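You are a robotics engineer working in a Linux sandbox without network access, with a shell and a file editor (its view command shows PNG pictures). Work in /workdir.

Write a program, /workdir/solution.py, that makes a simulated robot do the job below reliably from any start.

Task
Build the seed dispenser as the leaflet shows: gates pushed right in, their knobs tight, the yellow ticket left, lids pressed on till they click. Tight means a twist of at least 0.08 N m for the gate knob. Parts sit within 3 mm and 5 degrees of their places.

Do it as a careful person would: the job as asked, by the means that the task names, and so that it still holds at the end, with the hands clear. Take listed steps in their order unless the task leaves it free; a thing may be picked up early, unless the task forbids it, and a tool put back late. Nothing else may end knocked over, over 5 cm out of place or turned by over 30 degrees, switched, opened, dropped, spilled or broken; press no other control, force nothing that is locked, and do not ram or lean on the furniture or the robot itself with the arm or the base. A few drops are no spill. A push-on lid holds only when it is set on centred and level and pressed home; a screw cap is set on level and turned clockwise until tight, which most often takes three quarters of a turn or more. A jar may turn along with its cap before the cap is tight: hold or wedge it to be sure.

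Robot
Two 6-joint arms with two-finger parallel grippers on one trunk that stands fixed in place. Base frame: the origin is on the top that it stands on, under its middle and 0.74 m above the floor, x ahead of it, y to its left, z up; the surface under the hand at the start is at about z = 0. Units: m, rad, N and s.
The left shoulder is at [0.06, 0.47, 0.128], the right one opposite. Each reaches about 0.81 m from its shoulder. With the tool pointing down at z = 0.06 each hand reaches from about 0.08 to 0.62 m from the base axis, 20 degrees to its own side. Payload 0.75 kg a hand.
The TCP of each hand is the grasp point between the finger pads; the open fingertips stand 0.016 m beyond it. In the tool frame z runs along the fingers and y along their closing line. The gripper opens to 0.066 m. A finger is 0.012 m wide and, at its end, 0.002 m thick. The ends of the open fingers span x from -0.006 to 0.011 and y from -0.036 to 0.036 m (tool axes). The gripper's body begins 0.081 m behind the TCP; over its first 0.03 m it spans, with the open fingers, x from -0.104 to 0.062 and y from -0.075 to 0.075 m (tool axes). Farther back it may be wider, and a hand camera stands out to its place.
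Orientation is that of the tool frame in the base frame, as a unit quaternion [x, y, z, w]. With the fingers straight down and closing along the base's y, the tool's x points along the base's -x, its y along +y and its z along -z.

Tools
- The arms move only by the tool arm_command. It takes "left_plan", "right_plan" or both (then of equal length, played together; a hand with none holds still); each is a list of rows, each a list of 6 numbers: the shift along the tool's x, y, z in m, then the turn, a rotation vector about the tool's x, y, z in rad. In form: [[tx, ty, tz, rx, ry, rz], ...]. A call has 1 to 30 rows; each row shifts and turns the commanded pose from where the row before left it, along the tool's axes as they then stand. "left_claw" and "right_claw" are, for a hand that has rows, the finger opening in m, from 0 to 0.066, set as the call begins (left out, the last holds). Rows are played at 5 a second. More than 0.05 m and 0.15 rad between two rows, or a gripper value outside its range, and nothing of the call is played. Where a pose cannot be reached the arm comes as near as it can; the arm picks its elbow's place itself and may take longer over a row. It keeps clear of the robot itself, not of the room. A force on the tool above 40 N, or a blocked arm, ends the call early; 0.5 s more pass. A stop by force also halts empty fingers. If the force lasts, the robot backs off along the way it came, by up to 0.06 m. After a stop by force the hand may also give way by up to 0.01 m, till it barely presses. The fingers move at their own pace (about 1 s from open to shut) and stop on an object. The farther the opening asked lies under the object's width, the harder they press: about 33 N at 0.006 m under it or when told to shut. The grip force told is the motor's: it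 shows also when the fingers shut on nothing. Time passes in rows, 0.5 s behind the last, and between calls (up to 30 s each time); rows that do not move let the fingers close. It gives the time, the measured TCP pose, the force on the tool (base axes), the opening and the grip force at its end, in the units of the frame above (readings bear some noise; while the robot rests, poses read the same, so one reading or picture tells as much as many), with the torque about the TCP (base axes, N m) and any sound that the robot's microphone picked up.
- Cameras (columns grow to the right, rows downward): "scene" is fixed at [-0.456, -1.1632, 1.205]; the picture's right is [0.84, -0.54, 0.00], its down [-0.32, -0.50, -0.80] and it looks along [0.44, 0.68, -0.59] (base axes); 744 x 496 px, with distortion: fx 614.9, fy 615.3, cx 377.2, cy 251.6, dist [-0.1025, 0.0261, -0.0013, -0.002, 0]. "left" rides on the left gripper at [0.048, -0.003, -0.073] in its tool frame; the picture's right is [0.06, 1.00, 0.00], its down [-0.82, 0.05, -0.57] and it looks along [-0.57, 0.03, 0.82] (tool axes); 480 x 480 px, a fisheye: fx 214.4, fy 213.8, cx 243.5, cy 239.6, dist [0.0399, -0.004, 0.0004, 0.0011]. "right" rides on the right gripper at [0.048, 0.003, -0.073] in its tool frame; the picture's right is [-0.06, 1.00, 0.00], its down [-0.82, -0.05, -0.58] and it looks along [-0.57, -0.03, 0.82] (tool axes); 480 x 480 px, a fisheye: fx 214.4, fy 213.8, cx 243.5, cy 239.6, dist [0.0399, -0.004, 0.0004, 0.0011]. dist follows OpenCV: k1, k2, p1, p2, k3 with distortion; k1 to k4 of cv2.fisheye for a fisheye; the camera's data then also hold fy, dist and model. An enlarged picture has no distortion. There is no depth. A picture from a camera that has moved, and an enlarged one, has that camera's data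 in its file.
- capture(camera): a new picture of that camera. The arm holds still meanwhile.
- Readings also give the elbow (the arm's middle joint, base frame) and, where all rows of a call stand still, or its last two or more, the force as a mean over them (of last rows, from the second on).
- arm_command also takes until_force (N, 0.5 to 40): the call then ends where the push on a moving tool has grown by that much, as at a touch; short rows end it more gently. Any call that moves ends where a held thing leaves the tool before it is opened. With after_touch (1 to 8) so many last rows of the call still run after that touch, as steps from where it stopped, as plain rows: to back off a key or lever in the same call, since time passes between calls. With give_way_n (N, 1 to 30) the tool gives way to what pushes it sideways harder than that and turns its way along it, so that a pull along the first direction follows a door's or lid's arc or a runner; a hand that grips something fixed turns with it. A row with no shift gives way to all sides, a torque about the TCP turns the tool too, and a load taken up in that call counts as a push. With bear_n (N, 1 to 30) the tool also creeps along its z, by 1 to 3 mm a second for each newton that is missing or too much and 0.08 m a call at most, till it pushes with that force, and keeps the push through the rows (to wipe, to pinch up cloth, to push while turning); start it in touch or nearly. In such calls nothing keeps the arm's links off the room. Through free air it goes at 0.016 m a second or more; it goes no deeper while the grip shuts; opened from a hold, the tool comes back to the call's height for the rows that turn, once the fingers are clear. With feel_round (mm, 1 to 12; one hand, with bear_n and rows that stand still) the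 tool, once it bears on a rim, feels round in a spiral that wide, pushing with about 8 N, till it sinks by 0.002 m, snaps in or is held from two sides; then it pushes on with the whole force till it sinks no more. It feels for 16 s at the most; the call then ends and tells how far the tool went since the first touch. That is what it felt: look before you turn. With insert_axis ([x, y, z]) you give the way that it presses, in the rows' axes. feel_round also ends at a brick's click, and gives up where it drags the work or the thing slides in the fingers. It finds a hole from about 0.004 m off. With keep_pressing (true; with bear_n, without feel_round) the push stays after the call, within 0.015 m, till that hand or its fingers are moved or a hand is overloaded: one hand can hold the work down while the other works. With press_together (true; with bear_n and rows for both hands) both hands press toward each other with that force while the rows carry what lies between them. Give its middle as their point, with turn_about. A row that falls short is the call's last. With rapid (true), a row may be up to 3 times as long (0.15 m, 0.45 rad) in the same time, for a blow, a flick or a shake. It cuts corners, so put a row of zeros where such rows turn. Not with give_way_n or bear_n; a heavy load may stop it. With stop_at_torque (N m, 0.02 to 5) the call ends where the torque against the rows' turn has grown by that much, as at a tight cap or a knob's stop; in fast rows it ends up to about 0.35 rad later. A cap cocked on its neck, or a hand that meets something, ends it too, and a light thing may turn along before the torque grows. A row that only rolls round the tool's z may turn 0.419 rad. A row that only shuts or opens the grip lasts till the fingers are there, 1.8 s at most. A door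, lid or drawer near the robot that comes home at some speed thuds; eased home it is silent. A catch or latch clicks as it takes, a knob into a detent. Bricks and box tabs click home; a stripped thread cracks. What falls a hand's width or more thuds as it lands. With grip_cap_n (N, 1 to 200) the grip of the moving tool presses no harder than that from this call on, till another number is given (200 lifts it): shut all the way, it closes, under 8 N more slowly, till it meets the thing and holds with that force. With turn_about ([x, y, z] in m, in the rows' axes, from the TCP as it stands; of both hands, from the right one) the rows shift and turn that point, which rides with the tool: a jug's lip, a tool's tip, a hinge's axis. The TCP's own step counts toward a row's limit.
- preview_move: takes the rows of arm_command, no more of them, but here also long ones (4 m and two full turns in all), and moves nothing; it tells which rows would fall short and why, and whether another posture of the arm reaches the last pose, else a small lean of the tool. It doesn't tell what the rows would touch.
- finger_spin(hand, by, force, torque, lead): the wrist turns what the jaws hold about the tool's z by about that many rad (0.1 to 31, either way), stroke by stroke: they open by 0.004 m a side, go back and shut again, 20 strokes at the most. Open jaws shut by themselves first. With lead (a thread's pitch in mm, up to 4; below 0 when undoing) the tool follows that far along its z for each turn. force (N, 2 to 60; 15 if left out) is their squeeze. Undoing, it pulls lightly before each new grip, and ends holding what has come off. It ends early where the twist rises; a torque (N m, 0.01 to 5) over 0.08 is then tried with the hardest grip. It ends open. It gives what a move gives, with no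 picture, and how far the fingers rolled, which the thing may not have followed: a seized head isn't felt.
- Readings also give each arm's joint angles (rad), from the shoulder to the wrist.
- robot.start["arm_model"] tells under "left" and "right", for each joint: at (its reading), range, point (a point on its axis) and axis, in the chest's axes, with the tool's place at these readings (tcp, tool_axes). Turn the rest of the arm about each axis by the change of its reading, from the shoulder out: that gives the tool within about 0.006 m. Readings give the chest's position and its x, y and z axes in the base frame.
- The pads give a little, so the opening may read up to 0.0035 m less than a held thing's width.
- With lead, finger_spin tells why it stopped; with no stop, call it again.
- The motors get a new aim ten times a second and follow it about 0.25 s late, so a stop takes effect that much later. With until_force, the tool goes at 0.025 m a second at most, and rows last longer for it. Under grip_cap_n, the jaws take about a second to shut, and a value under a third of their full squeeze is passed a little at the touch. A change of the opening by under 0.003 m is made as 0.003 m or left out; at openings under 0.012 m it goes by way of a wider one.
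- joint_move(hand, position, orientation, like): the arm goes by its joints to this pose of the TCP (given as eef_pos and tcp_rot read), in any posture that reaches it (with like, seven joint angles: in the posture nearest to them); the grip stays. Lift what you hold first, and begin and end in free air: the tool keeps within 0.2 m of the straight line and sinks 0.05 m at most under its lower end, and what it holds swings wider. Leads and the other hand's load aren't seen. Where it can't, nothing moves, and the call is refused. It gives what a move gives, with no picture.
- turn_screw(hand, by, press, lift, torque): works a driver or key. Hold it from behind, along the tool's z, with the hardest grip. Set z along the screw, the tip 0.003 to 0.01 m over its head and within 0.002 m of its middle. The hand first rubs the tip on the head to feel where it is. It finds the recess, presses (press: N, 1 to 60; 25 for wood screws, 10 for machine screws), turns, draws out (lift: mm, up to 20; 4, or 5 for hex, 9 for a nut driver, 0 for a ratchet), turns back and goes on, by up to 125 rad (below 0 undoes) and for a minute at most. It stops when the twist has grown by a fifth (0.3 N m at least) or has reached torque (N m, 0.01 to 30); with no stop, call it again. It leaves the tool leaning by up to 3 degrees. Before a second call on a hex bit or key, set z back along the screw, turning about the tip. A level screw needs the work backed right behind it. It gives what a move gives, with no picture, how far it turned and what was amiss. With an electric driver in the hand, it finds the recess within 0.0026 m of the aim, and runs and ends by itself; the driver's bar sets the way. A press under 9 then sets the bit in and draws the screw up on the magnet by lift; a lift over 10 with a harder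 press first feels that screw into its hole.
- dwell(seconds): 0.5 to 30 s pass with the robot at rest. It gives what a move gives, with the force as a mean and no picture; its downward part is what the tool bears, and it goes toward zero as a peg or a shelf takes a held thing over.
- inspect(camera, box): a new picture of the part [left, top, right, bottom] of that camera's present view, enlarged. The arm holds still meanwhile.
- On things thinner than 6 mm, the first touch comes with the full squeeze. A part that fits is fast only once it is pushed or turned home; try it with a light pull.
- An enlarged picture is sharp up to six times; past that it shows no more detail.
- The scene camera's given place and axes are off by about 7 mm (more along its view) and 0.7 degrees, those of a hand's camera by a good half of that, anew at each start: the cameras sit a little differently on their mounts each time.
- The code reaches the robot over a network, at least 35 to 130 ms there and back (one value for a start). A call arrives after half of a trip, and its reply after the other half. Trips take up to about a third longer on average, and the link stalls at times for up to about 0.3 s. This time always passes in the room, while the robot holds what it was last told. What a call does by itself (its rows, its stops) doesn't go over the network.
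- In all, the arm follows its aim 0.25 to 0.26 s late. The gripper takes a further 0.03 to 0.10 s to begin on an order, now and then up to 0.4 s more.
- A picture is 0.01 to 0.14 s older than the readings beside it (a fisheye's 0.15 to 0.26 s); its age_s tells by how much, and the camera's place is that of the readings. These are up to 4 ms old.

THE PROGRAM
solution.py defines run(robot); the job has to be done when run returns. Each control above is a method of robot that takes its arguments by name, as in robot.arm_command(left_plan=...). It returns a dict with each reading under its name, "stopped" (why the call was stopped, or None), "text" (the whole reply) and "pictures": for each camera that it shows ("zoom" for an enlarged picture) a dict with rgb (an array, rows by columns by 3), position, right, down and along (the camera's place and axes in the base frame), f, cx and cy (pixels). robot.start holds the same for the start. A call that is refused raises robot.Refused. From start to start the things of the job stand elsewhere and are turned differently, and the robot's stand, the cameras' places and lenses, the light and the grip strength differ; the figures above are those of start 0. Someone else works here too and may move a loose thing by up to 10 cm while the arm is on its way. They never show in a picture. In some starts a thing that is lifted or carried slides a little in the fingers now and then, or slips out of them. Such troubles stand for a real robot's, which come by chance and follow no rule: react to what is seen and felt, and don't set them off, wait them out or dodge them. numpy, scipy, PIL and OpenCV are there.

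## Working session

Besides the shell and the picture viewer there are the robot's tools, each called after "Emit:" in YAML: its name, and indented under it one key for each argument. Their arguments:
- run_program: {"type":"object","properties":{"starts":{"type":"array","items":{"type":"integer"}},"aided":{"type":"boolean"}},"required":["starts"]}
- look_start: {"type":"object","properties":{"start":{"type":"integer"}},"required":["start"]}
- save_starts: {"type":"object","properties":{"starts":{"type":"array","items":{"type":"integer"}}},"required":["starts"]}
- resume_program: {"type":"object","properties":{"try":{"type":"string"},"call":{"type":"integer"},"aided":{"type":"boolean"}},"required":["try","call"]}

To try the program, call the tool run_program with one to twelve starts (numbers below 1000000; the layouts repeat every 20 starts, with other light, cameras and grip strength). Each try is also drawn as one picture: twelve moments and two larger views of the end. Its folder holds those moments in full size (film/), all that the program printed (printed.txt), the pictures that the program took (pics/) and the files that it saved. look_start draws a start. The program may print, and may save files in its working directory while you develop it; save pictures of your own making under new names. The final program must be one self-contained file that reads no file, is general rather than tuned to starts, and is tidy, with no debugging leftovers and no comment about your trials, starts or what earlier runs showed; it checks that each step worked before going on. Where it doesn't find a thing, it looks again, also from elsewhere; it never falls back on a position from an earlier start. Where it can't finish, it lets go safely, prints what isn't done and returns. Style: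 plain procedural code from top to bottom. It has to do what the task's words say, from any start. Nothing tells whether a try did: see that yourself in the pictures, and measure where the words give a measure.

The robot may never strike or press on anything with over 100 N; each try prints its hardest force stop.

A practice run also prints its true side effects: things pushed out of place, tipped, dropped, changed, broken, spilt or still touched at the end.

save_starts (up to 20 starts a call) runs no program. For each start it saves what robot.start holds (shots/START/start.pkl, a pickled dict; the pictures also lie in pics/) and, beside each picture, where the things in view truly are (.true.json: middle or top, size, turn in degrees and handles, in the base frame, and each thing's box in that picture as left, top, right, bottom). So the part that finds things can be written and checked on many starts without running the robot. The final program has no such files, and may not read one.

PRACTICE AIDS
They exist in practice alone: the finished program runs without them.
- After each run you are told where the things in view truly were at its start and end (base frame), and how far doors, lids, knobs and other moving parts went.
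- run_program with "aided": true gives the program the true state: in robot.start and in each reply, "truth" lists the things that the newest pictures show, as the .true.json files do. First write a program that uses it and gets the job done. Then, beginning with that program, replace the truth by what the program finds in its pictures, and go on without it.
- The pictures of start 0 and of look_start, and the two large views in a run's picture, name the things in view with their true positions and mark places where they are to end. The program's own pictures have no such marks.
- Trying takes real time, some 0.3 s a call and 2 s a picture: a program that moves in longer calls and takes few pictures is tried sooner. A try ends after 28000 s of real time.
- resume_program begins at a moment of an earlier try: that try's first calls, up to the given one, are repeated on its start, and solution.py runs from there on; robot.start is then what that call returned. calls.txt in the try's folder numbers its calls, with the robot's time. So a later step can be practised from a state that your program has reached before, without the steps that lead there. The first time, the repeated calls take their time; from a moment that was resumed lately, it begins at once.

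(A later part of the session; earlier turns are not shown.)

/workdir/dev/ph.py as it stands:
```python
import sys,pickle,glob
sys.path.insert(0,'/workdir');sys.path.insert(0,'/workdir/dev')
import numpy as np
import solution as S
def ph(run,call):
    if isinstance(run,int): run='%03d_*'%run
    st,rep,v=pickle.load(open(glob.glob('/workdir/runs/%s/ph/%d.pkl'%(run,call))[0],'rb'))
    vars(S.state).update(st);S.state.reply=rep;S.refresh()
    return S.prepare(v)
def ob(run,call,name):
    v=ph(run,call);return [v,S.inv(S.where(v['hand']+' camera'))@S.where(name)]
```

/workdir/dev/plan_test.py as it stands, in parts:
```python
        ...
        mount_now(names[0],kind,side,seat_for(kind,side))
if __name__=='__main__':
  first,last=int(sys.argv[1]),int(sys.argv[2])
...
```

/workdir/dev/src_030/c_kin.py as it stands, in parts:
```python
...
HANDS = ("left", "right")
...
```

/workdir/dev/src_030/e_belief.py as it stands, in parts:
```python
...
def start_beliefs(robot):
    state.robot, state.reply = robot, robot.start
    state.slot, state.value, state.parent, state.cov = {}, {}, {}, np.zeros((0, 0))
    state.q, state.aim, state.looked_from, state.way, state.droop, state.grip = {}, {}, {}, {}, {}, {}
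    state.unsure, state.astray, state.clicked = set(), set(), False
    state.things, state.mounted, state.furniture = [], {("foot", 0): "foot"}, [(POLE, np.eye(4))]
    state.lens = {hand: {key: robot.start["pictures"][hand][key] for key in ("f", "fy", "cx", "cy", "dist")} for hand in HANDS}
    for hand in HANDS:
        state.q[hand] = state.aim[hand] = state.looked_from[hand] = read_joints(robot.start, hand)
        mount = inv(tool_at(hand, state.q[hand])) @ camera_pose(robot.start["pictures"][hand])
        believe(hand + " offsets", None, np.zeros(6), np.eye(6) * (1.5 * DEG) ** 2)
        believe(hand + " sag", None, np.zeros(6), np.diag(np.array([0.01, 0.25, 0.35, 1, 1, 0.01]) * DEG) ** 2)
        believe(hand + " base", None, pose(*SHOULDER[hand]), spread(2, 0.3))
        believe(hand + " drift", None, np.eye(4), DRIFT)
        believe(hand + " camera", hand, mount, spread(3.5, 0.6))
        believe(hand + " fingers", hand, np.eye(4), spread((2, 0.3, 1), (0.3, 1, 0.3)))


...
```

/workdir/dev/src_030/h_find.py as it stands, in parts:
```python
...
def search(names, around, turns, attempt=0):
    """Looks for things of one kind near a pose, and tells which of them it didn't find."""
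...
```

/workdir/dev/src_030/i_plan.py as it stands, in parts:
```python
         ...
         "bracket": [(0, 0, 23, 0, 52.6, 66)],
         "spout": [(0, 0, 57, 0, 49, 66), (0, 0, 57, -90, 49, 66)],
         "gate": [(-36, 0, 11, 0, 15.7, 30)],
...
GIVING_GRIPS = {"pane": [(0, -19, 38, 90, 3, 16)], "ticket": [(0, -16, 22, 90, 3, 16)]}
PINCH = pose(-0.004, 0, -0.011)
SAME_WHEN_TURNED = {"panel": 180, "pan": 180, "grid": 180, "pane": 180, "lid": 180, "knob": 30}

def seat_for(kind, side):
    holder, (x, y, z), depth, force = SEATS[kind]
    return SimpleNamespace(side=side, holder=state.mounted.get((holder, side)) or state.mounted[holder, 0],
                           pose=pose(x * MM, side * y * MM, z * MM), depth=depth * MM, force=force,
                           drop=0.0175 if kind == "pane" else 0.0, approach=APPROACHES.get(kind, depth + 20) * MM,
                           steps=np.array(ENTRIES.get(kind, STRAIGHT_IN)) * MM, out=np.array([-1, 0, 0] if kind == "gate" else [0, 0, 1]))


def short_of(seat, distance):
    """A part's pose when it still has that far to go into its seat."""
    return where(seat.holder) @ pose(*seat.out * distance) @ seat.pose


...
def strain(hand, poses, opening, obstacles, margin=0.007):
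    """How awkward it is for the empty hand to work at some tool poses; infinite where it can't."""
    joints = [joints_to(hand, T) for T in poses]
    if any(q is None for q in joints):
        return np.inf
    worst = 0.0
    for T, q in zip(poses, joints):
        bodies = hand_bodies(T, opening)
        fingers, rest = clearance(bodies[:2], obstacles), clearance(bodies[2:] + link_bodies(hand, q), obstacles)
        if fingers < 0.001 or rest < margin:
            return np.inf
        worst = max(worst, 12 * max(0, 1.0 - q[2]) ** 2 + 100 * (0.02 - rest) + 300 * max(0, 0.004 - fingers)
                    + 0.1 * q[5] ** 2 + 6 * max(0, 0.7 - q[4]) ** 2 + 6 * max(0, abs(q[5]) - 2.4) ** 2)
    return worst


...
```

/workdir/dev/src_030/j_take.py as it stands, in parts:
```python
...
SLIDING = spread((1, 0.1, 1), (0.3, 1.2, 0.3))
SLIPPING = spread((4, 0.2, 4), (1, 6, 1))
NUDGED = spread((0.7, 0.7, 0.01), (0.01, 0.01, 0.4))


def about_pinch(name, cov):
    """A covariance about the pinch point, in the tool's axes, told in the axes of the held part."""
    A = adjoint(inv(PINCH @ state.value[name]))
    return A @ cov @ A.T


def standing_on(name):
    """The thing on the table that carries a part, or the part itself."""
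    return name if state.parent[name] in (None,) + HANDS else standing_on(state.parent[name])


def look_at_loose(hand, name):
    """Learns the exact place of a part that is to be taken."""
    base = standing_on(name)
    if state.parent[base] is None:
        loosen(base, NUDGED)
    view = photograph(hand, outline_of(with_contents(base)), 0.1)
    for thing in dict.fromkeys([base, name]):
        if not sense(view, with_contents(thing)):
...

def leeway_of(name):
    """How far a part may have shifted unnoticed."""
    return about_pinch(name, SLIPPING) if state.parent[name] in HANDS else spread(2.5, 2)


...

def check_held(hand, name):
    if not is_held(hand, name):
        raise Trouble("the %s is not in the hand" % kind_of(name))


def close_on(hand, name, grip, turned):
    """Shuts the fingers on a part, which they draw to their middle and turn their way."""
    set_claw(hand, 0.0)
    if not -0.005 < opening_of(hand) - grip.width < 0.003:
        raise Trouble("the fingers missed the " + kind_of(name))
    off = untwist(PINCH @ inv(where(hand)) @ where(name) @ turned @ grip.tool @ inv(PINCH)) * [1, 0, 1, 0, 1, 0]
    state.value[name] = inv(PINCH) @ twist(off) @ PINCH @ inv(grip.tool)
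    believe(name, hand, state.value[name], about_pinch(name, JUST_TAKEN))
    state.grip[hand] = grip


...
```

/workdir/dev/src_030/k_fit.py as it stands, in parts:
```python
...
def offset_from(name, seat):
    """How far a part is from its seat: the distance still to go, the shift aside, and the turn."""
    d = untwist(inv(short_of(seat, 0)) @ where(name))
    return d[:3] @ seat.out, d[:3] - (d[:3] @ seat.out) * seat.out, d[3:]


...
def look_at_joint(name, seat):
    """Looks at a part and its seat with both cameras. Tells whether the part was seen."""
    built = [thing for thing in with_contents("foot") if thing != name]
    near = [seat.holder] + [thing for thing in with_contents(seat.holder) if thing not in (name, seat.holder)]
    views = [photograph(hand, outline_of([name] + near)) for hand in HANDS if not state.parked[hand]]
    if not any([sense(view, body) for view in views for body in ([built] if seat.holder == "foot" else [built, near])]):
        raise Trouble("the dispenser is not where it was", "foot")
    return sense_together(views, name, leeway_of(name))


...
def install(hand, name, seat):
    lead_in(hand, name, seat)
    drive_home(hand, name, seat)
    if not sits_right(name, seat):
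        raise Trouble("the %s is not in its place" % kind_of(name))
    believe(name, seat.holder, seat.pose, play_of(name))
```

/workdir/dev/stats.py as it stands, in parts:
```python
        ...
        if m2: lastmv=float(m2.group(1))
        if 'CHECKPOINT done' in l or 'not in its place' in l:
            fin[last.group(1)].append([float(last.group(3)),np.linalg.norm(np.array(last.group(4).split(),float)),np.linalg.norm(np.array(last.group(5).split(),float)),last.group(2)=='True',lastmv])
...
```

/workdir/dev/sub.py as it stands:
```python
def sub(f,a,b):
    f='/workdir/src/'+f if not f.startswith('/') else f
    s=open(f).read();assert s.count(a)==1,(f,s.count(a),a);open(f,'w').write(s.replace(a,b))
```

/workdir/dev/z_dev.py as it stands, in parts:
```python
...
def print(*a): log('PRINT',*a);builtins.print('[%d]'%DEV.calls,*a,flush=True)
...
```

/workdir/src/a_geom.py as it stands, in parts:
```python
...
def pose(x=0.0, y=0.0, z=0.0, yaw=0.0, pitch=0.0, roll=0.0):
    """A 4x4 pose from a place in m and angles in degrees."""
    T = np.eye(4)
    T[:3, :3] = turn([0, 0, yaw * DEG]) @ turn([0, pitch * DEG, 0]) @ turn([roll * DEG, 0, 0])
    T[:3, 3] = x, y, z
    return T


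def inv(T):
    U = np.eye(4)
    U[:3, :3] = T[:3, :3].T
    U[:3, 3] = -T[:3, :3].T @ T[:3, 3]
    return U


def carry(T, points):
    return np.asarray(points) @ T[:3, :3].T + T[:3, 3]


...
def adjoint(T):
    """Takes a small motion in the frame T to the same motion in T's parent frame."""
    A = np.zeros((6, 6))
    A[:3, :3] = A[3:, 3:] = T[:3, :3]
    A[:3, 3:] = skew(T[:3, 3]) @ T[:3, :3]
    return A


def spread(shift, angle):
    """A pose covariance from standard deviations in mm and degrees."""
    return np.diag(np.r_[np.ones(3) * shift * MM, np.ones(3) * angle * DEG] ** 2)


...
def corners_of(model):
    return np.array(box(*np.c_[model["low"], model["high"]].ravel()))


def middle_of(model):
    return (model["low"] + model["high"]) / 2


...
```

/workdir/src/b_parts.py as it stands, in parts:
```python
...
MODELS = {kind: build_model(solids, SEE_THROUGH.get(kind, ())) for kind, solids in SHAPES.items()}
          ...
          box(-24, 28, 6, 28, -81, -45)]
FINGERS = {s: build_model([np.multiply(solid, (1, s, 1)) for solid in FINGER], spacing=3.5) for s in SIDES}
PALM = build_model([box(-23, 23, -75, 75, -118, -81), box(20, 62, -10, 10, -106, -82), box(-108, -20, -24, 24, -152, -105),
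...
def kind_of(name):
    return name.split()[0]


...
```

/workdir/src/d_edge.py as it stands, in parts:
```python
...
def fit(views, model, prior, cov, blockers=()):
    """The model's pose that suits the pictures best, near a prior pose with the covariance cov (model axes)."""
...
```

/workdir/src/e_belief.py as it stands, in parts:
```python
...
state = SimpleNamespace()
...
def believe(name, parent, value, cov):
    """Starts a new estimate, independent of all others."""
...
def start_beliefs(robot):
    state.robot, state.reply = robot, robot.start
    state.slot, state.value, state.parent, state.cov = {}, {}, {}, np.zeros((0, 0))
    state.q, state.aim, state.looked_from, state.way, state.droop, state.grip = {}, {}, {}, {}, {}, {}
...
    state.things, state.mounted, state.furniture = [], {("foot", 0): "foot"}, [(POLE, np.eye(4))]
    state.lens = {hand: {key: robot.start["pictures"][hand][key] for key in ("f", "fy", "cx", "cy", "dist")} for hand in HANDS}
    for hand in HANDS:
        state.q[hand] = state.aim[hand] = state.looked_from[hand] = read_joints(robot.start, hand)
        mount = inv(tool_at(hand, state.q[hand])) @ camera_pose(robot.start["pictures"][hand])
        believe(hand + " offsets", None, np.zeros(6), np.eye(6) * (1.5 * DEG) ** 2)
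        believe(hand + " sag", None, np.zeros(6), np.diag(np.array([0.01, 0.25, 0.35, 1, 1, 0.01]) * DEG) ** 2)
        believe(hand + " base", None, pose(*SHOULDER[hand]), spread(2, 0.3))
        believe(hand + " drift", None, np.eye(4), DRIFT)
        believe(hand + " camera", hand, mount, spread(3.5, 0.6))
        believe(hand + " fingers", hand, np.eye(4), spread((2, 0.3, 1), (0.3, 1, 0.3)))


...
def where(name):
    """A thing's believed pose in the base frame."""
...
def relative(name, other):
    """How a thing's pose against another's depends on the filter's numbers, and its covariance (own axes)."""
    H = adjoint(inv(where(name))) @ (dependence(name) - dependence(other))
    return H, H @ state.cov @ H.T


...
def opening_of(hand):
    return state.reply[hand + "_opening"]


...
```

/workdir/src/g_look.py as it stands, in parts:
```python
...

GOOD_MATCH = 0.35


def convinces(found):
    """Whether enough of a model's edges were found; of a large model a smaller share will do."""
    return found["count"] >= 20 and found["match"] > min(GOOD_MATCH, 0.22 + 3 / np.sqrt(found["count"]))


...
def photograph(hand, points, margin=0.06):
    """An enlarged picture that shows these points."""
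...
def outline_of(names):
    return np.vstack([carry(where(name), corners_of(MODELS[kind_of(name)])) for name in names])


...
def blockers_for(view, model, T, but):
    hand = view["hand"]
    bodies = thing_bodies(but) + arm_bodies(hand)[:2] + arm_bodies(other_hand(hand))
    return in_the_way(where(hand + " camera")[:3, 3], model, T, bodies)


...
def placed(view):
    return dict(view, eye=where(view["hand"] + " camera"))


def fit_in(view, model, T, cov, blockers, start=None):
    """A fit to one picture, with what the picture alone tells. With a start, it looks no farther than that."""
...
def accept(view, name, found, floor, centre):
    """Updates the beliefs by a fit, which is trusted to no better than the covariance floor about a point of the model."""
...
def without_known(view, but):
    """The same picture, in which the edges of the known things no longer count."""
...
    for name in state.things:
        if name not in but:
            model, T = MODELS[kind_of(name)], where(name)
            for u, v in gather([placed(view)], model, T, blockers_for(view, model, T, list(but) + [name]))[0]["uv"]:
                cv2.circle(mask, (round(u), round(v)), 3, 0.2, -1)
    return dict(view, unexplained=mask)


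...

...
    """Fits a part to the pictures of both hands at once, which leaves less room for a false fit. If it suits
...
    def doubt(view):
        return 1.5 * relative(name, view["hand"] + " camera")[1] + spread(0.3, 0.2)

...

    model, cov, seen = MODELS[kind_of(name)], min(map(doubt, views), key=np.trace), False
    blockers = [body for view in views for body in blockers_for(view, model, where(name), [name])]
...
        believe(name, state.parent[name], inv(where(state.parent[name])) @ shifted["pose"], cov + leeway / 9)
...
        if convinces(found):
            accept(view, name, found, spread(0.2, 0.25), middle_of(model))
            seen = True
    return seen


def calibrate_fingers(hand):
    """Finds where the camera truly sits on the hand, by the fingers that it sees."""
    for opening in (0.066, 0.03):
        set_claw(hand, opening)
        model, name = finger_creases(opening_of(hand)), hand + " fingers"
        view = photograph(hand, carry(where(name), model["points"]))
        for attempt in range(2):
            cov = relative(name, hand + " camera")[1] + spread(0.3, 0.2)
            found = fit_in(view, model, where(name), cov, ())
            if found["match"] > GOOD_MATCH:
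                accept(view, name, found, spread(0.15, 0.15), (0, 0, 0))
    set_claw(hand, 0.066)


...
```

```bash
cd /workdir; cat > /tmp/w/e1.py <<'E'
import sys;sys.path.insert(0,'/workdir/dev')
from sub import sub
sub('e_belief.py','state.unsure, state.astray, state.clicked = set(), set(), False','state.unsure, state.astray, state.clicked = set(HANDS), set(), False')
sub('g_look.py','''    mask, eye = np.ones(view["tone"].shape[:2], np.float32), where(view["hand"] + " camera")''','''    mask = np.ones(view["tone"].shape[:2], np.float32)''')
s=open('/workdir/src/g_look.py').read()
a=s.index('def sense_together');b=s.index('def calibrate_fingers')
s=s[:a]+'''def sense_together(views, name, leeway, swings=()):
    """Fits a part to the pictures of both hands at once, which leaves less room for a false fit. If it suits
    them clearly better somewhere within the covariance leeway, it has shifted; if it doesn't show there, the
    poses in swings are tried as well. Tells whether it was seen."""
    def doubt(view):
        return 1.5 * relative(name, view["hand"] + " camera")[1] + spread(0.3, 0.2)

    def best_near(T, cov):
        T = fit([placed(view) for view in views], model, T, cov, blockers)["pose"]
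        fits = [fit_in(view, model, T, spread(0.6, 0.4), blockers, T) for view in views]
        return {"pose": T, "match": sum(f["match"] * f["count"] for f in fits) / max(20, sum(f["count"] for f in fits))}

    model, cov, seen = MODELS[kind_of(name)], min(map(doubt, views), key=np.trace), False
    blockers = [body for view in views for body in blockers_for(view, model, where(name), [name])]
    best, shifted = best_near(where(name), cov), best_near(where(name), cov + leeway)
    if max(best["match"], shifted["match"]) < GOOD_MATCH + 0.05:
        shifted = max([shifted] + [best_near(T, cov + leeway) for T in swings], key=lambda found: found["match"])
    if shifted["match"] > max(GOOD_MATCH, 1.1 * best["match"] + 0.02):
        believe(name, state.parent[name], inv(where(state.parent[name])) @ shifted["pose"], cov + leeway / 9)
        best = shifted
    for view in views if best["match"] > 0.8 * GOOD_MATCH else ():
        found = fit_in(view, model, where(name), doubt(view), blockers, best["pose"])
        if convinces(found):
            accept(view, name, found, spread(0.2, 0.25), middle_of(model))
            seen = True
    return seen


'''+s[b:]
open('/workdir/src/g_look.py','w').write(s)
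E
python /tmp/w/e1.py; dev/build.sh
cat > /tmp/w/h1.py <<'E'
# replays the last look of every step with the seat as prior
import sys;sys.path.insert(0,'/workdir/dev')
from ph import *
import re,os,time
np.set_printoptions(precision=1,suppress=True,linewidth=200)
M=[]
_fi=S.fit_in
def fi(view,model,T,cov,bl,start=None):
    f=_fi(view,model,T,cov,bl,start)
    if start is T: M.append((f['match'],f['count']))
    return f
S.fit_in=fi
def replay(run,c,name,kind,side,prior):
    v2=ph(run,c);n=sum(not p for p in S.state.parked.values());vs=[v2]
    if n==2:
        v1=ph(run,c-1);v2=ph(run,c);vs=[v1,v2]
    it=iter(vs);S.photograph=lambda *a:next(it)
    seat=S.seat_for(kind,side)
    if prior: prior(name,seat)
    M.clear();r=S.look_at_joint(name,seat)
    m=[sum(a*b for a,b in M[i:i+n])/max(1,sum(b for a,b in M[i:i+n])) for i in range(0,len(M),n)]
    go,aside,t=S.offset_from(name,seat);cs=S.corners_of(S.MODELS[kind])
    proud=((S.carry(S.inv(S.short_of(seat,0))@S.where(name),cs)-cs)@seat.out).max()
    return r,m,go*1e3,np.linalg.norm(aside)*1e3,np.linalg.norm(t)/S.DEG,proud*1e3
def looks(run):
    for l in open('/workdir/runs/%s/log.txt'%run):
        m=re.search(r'STEP (\w+) (\S+)',l)
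        if m: step=(m.group(1),int(m.group(2)))
        m=re.search(r'\[(\d+) .*LOOK (.*) (True|False) go',l)
        if m: last=(int(m.group(1)),m.group(2))+step;yield 'any',last
        if 'CHECKPOINT done' in l: yield 'ok',last
        if 'not in its place' in l: yield 'bad',last
if __name__=='__main__':
    S.leeway_of=lambda n:S.spread(3.5,3)
    def prior(name,seat): S.believe(name,seat.holder,seat.pose,S.spread(0.7,0.8))
    for run in sys.argv[1:]:
        for tag,(c,name,kind,side) in looks(run):
            if tag=='any': continue
            r,m,go,aside,t,proud=replay(run,c,name,kind,side,prior)
            print(run,c,tag,kind,r,'m %.2f %.2f go %.1f aside %.1f turn %.1f proud %.1f'%(m[0],m[1],go,aside,t,proud),flush=True)
E
cd /tmp/w; (python h1.py 030_start{2,3,4,5,6} > o1.txt 2>&1 & python h1.py 030_start{7,8,10,11,12} > o2.txt 2>&1; wait); cat o1.txt o2.txt | wc -l; python - <<'E'
import collections,numpy as np
np.set_printoptions(precision=2,suppress=True,linewidth=200)
D=collections.defaultdict(list)
for l in open('/tmp/w/o1.txt').readlines()+open('/tmp/w/o2.txt').readlines():
    w=l.split()
    if len(w)<16: print(l);continue
    v=[float(w[i]) for i in (6,7,9,11,13,15)]
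    if w[2]=='bad' or w[4]=='False' or v[1]>1.1*v[0]+.02 or v[5]>2.5: print(l.strip())
    else: D[w[3]].append(v)
for k,v in D.items(): v=np.array(v);print(k,len(v),'min m',v[:,0].min(),'max ratio %.2f'%(v[:,1]/v[:,0]).max(),'max',v[:,2:].max(0))
E
```

```text
142
030_start2 932 bad pane True m 0.50 0.48 go 0.8 aside 0.4 turn 0.2 proud 0.8
030_start3 173 bad pan True m 0.66 0.71 go 1.7 aside 1.0 turn 1.8 proud 3.1
030_start3 311 bad grid True m 0.36 0.44 go 10.1 aside 2.1 turn 6.5 proud 15.8
030_start5 1050 bad ticket True m 0.65 0.69 go 0.1 aside 1.3 turn 2.0 proud 0.2
030_start7 223 bad grid True m 0.53 0.56 go 0.3 aside 1.0 turn 1.1 proud 1.8
030_start8 969 bad ticket True m 0.58 0.57 go -0.3 aside 0.8 turn 2.2 proud -0.2
030_start10 836 ok pane True m 0.51 0.61 go 2.4 aside 3.6 turn 0.3 proud 2.5
030_start10 888 ok pane True m 0.50 0.59 go 3.1 aside 7.2 turn 0.5 proud 3.1
030_start12 229 bad grid True m 0.56 0.59 go 0.8 aside 0.7 turn 0.9 proud 1.8
panel 20 min m 0.58 max ratio 1.02 max [0.9 0.8 0.5 0.9]
pan 10 min m 0.62 max ratio 1.00 max [0.8 1.2 0.9 1.7]
grid 9 min m 0.43 max ratio 1.02 max [1.1 0.8 1.1 2.4]
bracket 9 min m 0.56 max ratio 1.02 max [-0.   0.9  0.8  0.6]
spout 18 min m 0.45 max ratio 1.00 max [0.7 0.9 0.6 1. ]
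gate 18 min m 0.45 max ratio 1.07 max [0.3 0.9 1.3 0.5]
knob 16 min m 0.55 max ratio 1.09 max [0.8 0.7 2.  0.9]
hopper 13 min m 0.47 max ratio 1.00 max [0.8 0.7 0.6 1.2]
pane 8 min m 0.49 max ratio 1.03 max [0.8 0.9 1.  0.8]
ticket 7 min m 0.66 max ratio 1.06 max [0.6 0.9 2.3 0.7]
lid 5 min m 0.55 max ratio 1.02 max [1.4 0.6 1.2 2.2]
```

```bash
cd /workdir; grep -h -B9 -A3 "snap" runs/030_start10/log.txt runs/030_start11/log.txt | cut -c1-150 | head -44
```

```text
[1024 1461s] ENTER lid 1 True go 3.6 aside [ 0.3 -0.   0. ] turn [-0.2  0.   0.3]
[1024 1461s] ENTER lid 1 True go 3.6 aside [ 0.3 -0.   0. ] turn [-0.2  0.   0.3]
[1025 1462s]     mv go 3.4 aside [0.2 0.1 0. ] turn [-0.6 -0.3  0.1] F [4.1, -5.5, 5.9] M [0.14, 0.15, 0.01] e [ 0.2 -0.6  0.5  0.3 -0.4 -0.6] op 6.8
[1026 1463s]     mv go 3.3 aside [0.2 0.7 0. ] turn [-0.5 -0.5 -0.2] F [3.3, -5.2, 7.0] M [0.09, 0.16, 0.03] e [ 0.2 -0.1  0.3  0.6 -0.2 -0.5] op 6.8
[1027 1464s]     mv go 2.9 aside [0.  0.5 0. ] turn [-0.5 -0.6 -0.2] F [3.6, -4.6, 7.3] M [0.18, 0.02, 0.01] e [ 0.1  0.2  0.3  0.7  0.  -0.5] op 6.8
[1028 1465s]     mv go 2.9 aside [-0.   0.7  0. ] turn [-0.4 -0.6 -0.2] F [-0.5, 0.4, 6.1] M [-0.01, 0.06, -0.06] e [ 0.1  0.5  0.4  0.8  0.  -0.5] op
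[1029 1467s]     mv go 2.9 aside [-0.2  1.1  0. ] turn [-0.3 -0.5 -0.2] F [-0.7, 1.7, 5.9] M [-0.09, 0.0, -0.04] e [ 0.1  0.8  0.6  0.9 -0.  -0.5] op 
[1030 1468s]     mv go 2.7 aside [-0.3  1.   0. ] turn [-0.3 -0.5 -0.2] F [-0.3, 0.9, 11.1] M [-0.01, 0.03, -0.01] e [ 0.1  1.1  0.7  1.   0.  -0.5] o
[1031 1469s]     mv go 2.2 aside [-0.3  0.7  0. ] turn [-0.3 -0.5 -0.2] F [-0.6, 0.7, 11.6] M [-0.05, -0.06, -0.05] e [ 0.1  1.4  0.8  1.1  0.1 -0.5] 
[1032 1469s]    > arm_command heard: snap
[1032 1470s]     mv go 1.6 aside [-0.5  0.8  0. ] turn [-0.2 -0.4 -0.4] F [-0.3, 0.1, 14.9] M [0.09, -0.01, -0.06] e [ 0.1  1.6  0.9  1.2  0.1 -0.4] o
[1033 1471s]     mv go 1.6 aside [-0.5  0.9  0. ] turn [-0.2 -0.4 -0.3] F [-1.4, 3.5, 15.6] M [-0.01, -0.12, -0.07] e [ 0.1  1.9  1.1  1.3  0.2 -0.4] 
[1034 1473s]     mv go 1.6 aside [-0.5  0.7  0. ] turn [-0.2 -0.4 -0.4] F [0.1, -2.2, 3.8] M [0.08, 0.09, 0.01] e [-0.  -0.   0.   0.5 -0.  -0.6] op 7
--
[1067 1525s]     mv go 3.1 aside [0.2 0.4 0. ] turn [-0.3 -0.1  0.2] F [5.0, -4.3, 3.5] M [0.1, 0.05, 0.02] e [ 0.2 -0.6  0.1  0.3 -0.1 -0.5] op 6.8
[1067 1525s] ENTER lid 2 True go 3.1 aside [0.2 0.4 0. ] turn [-0.3 -0.1  0.2]
[1067 1525s] ENTER lid 2 True go 3.1 aside [0.2 0.4 0. ] turn [-0.3 -0.1  0.2]
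[1068 1526s]     mv go 2.8 aside [0.8 0.4 0. ] turn [-0.4 -0.4 -0. ] F [0.7, -0.3, 4.1] M [-0.04, 0.0, 0.0] e [ 0.4  0.3  0.2  0.1  0.  -0.5] op 6.8
[1069 1527s]     mv go 2.8 aside [1.1 0.  0. ] turn [-0.5 -0.5 -0.1] F [1.8, -1.3, 9.1] M [-0.03, 0.08, 0.01] e [ 0.3  0.6  0.3  0.2  0.3 -0.5] op 6.8
[1070 1528s]     mv go 2.7 aside [0.7 0.3 0. ] turn [-0.4 -0.4 -0.1] F [0.9, 0.2, 7.8] M [-0.03, 0.05, -0.05] e [ 0.3  0.9  0.4  0.3  0.2 -0.5] op 6.8
[1071 1529s]     mv go 2.3 aside [0.3 1.  0. ] turn [-0.4 -0.4 -0.1] F [-0.9, 0.4, 9.8] M [-0.06, -0.02, -0.02] e [ 0.3  1.3  0.3  0.3  0.3 -0.5] op 6
[1072 1530s]     mv go 2.4 aside [0.2 1.  0. ] turn [-0.3 -0.4 -0. ] F [1.0, -1.8, 12.0] M [0.1, 0.22, 0.01] e [ 0.3  1.5  0.5  0.4  0.2 -0.5] op 6.8
[1073 1531s]     mv go 2.2 aside [0.3 1.1 0. ] turn [-0.3 -0.4 -0. ] F [2.1, -0.7, 16.6] M [0.04, 0.21, -0.01] e [ 0.4  1.8  0.6  0.4  0.3 -0.5] op 6.
[1074 1531s]    > arm_command heard: snap
[1074 1532s]     mv go 1.3 aside [0.5 0.7 0. ] turn [-0.2 -0.3 -0.1] F [-0.7, 2.6, 14.7] M [-0.05, 0.13, 0.0] e [ 0.3  1.9  0.8  0.5  0.3 -0.5] op 6.8
[1075 1533s]     mv go 1.3 aside [0.5 0.8 0. ] turn [-0.1 -0.3 -0.1] F [-1.4, 1.3, 17.0] M [-0.08, 0.03, 0.02] e [ 0.3  2.2  0.9  0.6  0.3 -0.4] op 6.
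[1076 1534s]     mv go 1.4 aside [0.5 0.6 0. ] turn [-0.3 -0.4 -0.1] F [3.1, -3.5, 5.4] M [0.05, 0.26, 0.02] e [ 0.   0.1 -0.1  0.2 -0.1 -0.5] op 6.8
--
[1080 1578s] ENTER lid 1 True go 2.0 aside [0.4 0.8 0. ] turn [ 0.  -0.2  0. ]
[1080 1578s] ENTER lid 1 True go 2.0 aside [0.4 0.8 0. ] turn [ 0.  -0.2  0. ]
[1081 1579s]     mv go 1.8 aside [0.5 0.7 0. ] turn [-0.4 -0.4  0.2] F [3.3, -5.6, 4.4] M [0.13, -0.01, 0.07] e [ 0.2 -1.   0.8  0.4 -0.4 -0.6] op 6.7
[1082 1580s]     mv go 1.6 aside [0.4 0.9 0. ] turn [-0.4 -0.4  0.2] F [3.3, -5.9, 8.1] M [0.09, 0.0, 0.05] e [ 0.2 -0.6  0.8  0.5 -0.3 -0.6] op 6.7
[1083 1581s]     mv go 1.6 aside [0.1 1.  0. ] turn [-0.5 -0.2  0.1] F [0.3, 2.2, 1.5] M [-0.08, -0.19, -0.06] e [ 0.2 -0.3  0.9  0.4 -0.2 -0.5] op 6.
[1084 1583s]     mv go 1.5 aside [-0.1  1.1  0. ] turn [-0.5 -0.2  0.1] F [-1.2, 3.1, 1.7] M [-0.06, -0.21, -0.06] e [ 0.3  0.   1.1  0.4 -0.2 -0.5] o
[1085 1584s]     mv go 1.2 aside [-0.1  0.9  0. ] turn [-0.4 -0.1  0.1] F [0.8, -0.5, 10.0] M [0.04, -0.15, -0.01] e [ 0.2  0.3  1.2  0.5 -0.1 -0.5] o
[1086 1585s]     mv go 0.8 aside [-0.2  0.7  0. ] turn [-0.5 -0.2  0.2] F [1.9, -1.3, 14.3] M [-0.02, 0.02, -0.03] e [ 0.2  0.7  1.3  0.6  0.1 -0.6] o
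[1087 1586s]     mv go 0.6 aside [-0.2  0.7  0. ] turn [-0.5 -0.1  0.2] F [0.0, 0.7, 12.8] M [-0.05, 0.04, -0.08] e [ 0.2  1.   1.4  0.7  0.1 -0.6] op
[1088 1586s]    > arm_command heard: snap
[1088 1588s]     mv go -0.0 aside [-0.   1.4  0. ] turn [-0.3 -0.2  0.2] F [1.4, -1.7, 19.1] M [0.13, -0.14, -0.01] e [ 0.2  1.3  1.5  0.9  0.2 -0.6] 
[1089 1589s]     mv go -0.0 aside [-0.1  1.4  0. ] turn [-0.3 -0.2  0.2] F [-1.0, 1.4, 16.9] M [-0.04, -0.17, -0.04] e [ 0.2  1.6  1.6  1.   0.2 -0.6]
[1090 1590s]     mv go 0.4 aside [-0.4  1.8  0. ] turn [-0.  -0.   0.1] F [-2.4, 2.6, -1.9] M [-0.18, -0.2, 0.01] e [ 0.  -0.1  0.3  0.  -0.1 -0.6] op
```

```bash
cd /workdir; cat > /tmp/w/e2.py <<'E'
import sys;sys.path.insert(0,'/workdir/dev')
from sub import sub
def between(f,a,b,new):
    p='/workdir/src/'+f;s=open(p).read();i=s.index(a);j=s.index(b,i) if b else len(s);open(p,'w').write(s[:i]+new+s[j:])
# ---- look
between('g_look.py','def sense_together','    def doubt(view)','''def about_pinch(name, cov):
    """A covariance about the pinch point, in the tool's axes, told in the axes of the held part."""
    A = adjoint(inv(PINCH @ state.value[name]))
    return A @ cov @ A.T


def leeway_of(name):
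    """How far a part may have shifted unnoticed: a covariance, and poses into which it may have swung."""
    if state.parent[name] not in HANDS:
        return spread((0.1, 0.1, 4), 0.1) if kind_of(name) == "pane" else spread(3.5, 3), []
    pinch = where(state.parent[name]) @ inv(PINCH)
    return about_pinch(name, SLIPPING), [pinch @ pose(pitch=angle) @ inv(pinch) @ where(name) for angle in (-45, -30, -15, 15, 30, 45)]


def sense_together(views, name):
    """Fits a part to the pictures of both hands at once, which leaves less room for a false fit. If it suits
    them clearly better somewhere within its leeway, it has shifted. Tells whether it was seen."""
''')
sub('g_look.py','''    blockers = [body for view in views for body in blockers_for(view, model, where(name), [name])]
''','''    blockers = [body for view in views for body in blockers_for(view, model, where(name), [name])]
    leeway, swings = leeway_of(name)
''')
sub('g_look.py','''GOOD_MATCH = 0.35
''','''GOOD_MATCH = 0.35
SLIPPING = spread((4, 0.2, 4), (1, 6, 1))
''')
sub('i_plan.py','PINCH = pose(-0.004, 0, -0.011)\n','')
sub('b_parts.py','''FINGERS = {s''','''PINCH = pose(-0.004, 0, -0.011)
FINGERS = {s''')
sub('i_plan.py','"spout": [(0, 0, 57, 0, 49, 66), (0, 0, 57, -90, 49, 66)]','"spout": [(0, 0, 59, 0, 49, 66), (0, 0, 59, -90, 49, 66)]')
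sub('i_plan.py','if fingers < 0.001 or rest < margin:','if fingers < min(0.001, margin) or rest < margin:')
# ---- take
sub('j_take.py','SLIPPING = spread((4, 0.2, 4), (1, 6, 1))\n','')
between('j_take.py','def about_pinch','def standing_on','')
between('j_take.py','def leeway_of','def check_held','''def fills_grip(hand, grip):
    return max(0.001, grip.width - 0.004) < opening_of(hand) < grip.width + 0.003


def is_held(hand, name):
    return fills_grip(hand, state.grip[hand]) and sense_together([photograph(hand, outline_of([name]), 0.1)], name)


''')
sub('j_take.py','if not -0.005 < opening_of(hand) - grip.width < 0.003:','if not fills_grip(hand, grip):')
sub('k_fit.py','return sense_together(views, name, leeway_of(name))','return sense_together(views, name)')
E
python /tmp/w/e2.py; cat > dev/between.py <<'E'
def between(f,a,b,new):
    p='/workdir/src/'+f;s=open(p).read();i=s.index(a);j=s.index(b,i) if b else len(s);open(p,'w').write(s[:i]+new+s[j:])
E
cat dev/between.py >> dev/sub.py; rm dev/between.py
grep -h "guesses" -A3 runs/030_start*/log.txt | grep -E "accept" | head -0
python - <<'E'
import re,glob,collections,numpy as np
np.set_printoptions(precision=2,linewidth=200)
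D=collections.defaultdict(list)
for d in glob.glob('/workdir/runs/0[23][09]_*'):
    try: L=open(d+'/log.txt').read().split('\n')
    except: continue
    for i,l in enumerate(L):
        m=re.search(r'accept #\d+ \w (\w+).*m=(\S+) n=(\d+).*sd \[\s*(\S+)',l)
        if m and float(m.group(4))>25: D[m.group(1)].append(float(m.group(2)))
for k,v in D.items(): print(k,len(v),np.sort(v)[:6],np.median(v))
E
```

```text
foot 12 [0.56 0.62 0.63 0.63 0.63 0.63] 0.63
pan 14 [0.74 0.76 0.77 0.78 0.78 0.82] 0.825
bracket 12 [0.52 0.54 0.55 0.55 0.55 0.56] 0.56
grid 13 [0.47 0.48 0.5  0.51 0.53 0.55] 0.55
block 12 [0.61 0.62 0.65 0.69 0.7  0.71] 0.71
gate 24 [0.6  0.6  0.61 0.61 0.62 0.65] 0.715
spout 24 [0.52 0.55 0.55 0.58 0.58 0.6 ] 0.63
hopper 26 [0.47 0.47 0.48 0.48 0.49 0.49] 0.54
rack 12 [0.42 0.42 0.43 0.44 0.46 0.46] 0.46
lid 24 [0.43 0.62 0.63 0.63 0.65 0.66] 0.725
knob 24 [0.43 0.48 0.49 0.58 0.63 0.67] 0.705
panel 5 [0.43 0.43 0.45 0.46 0.46] 0.45
```

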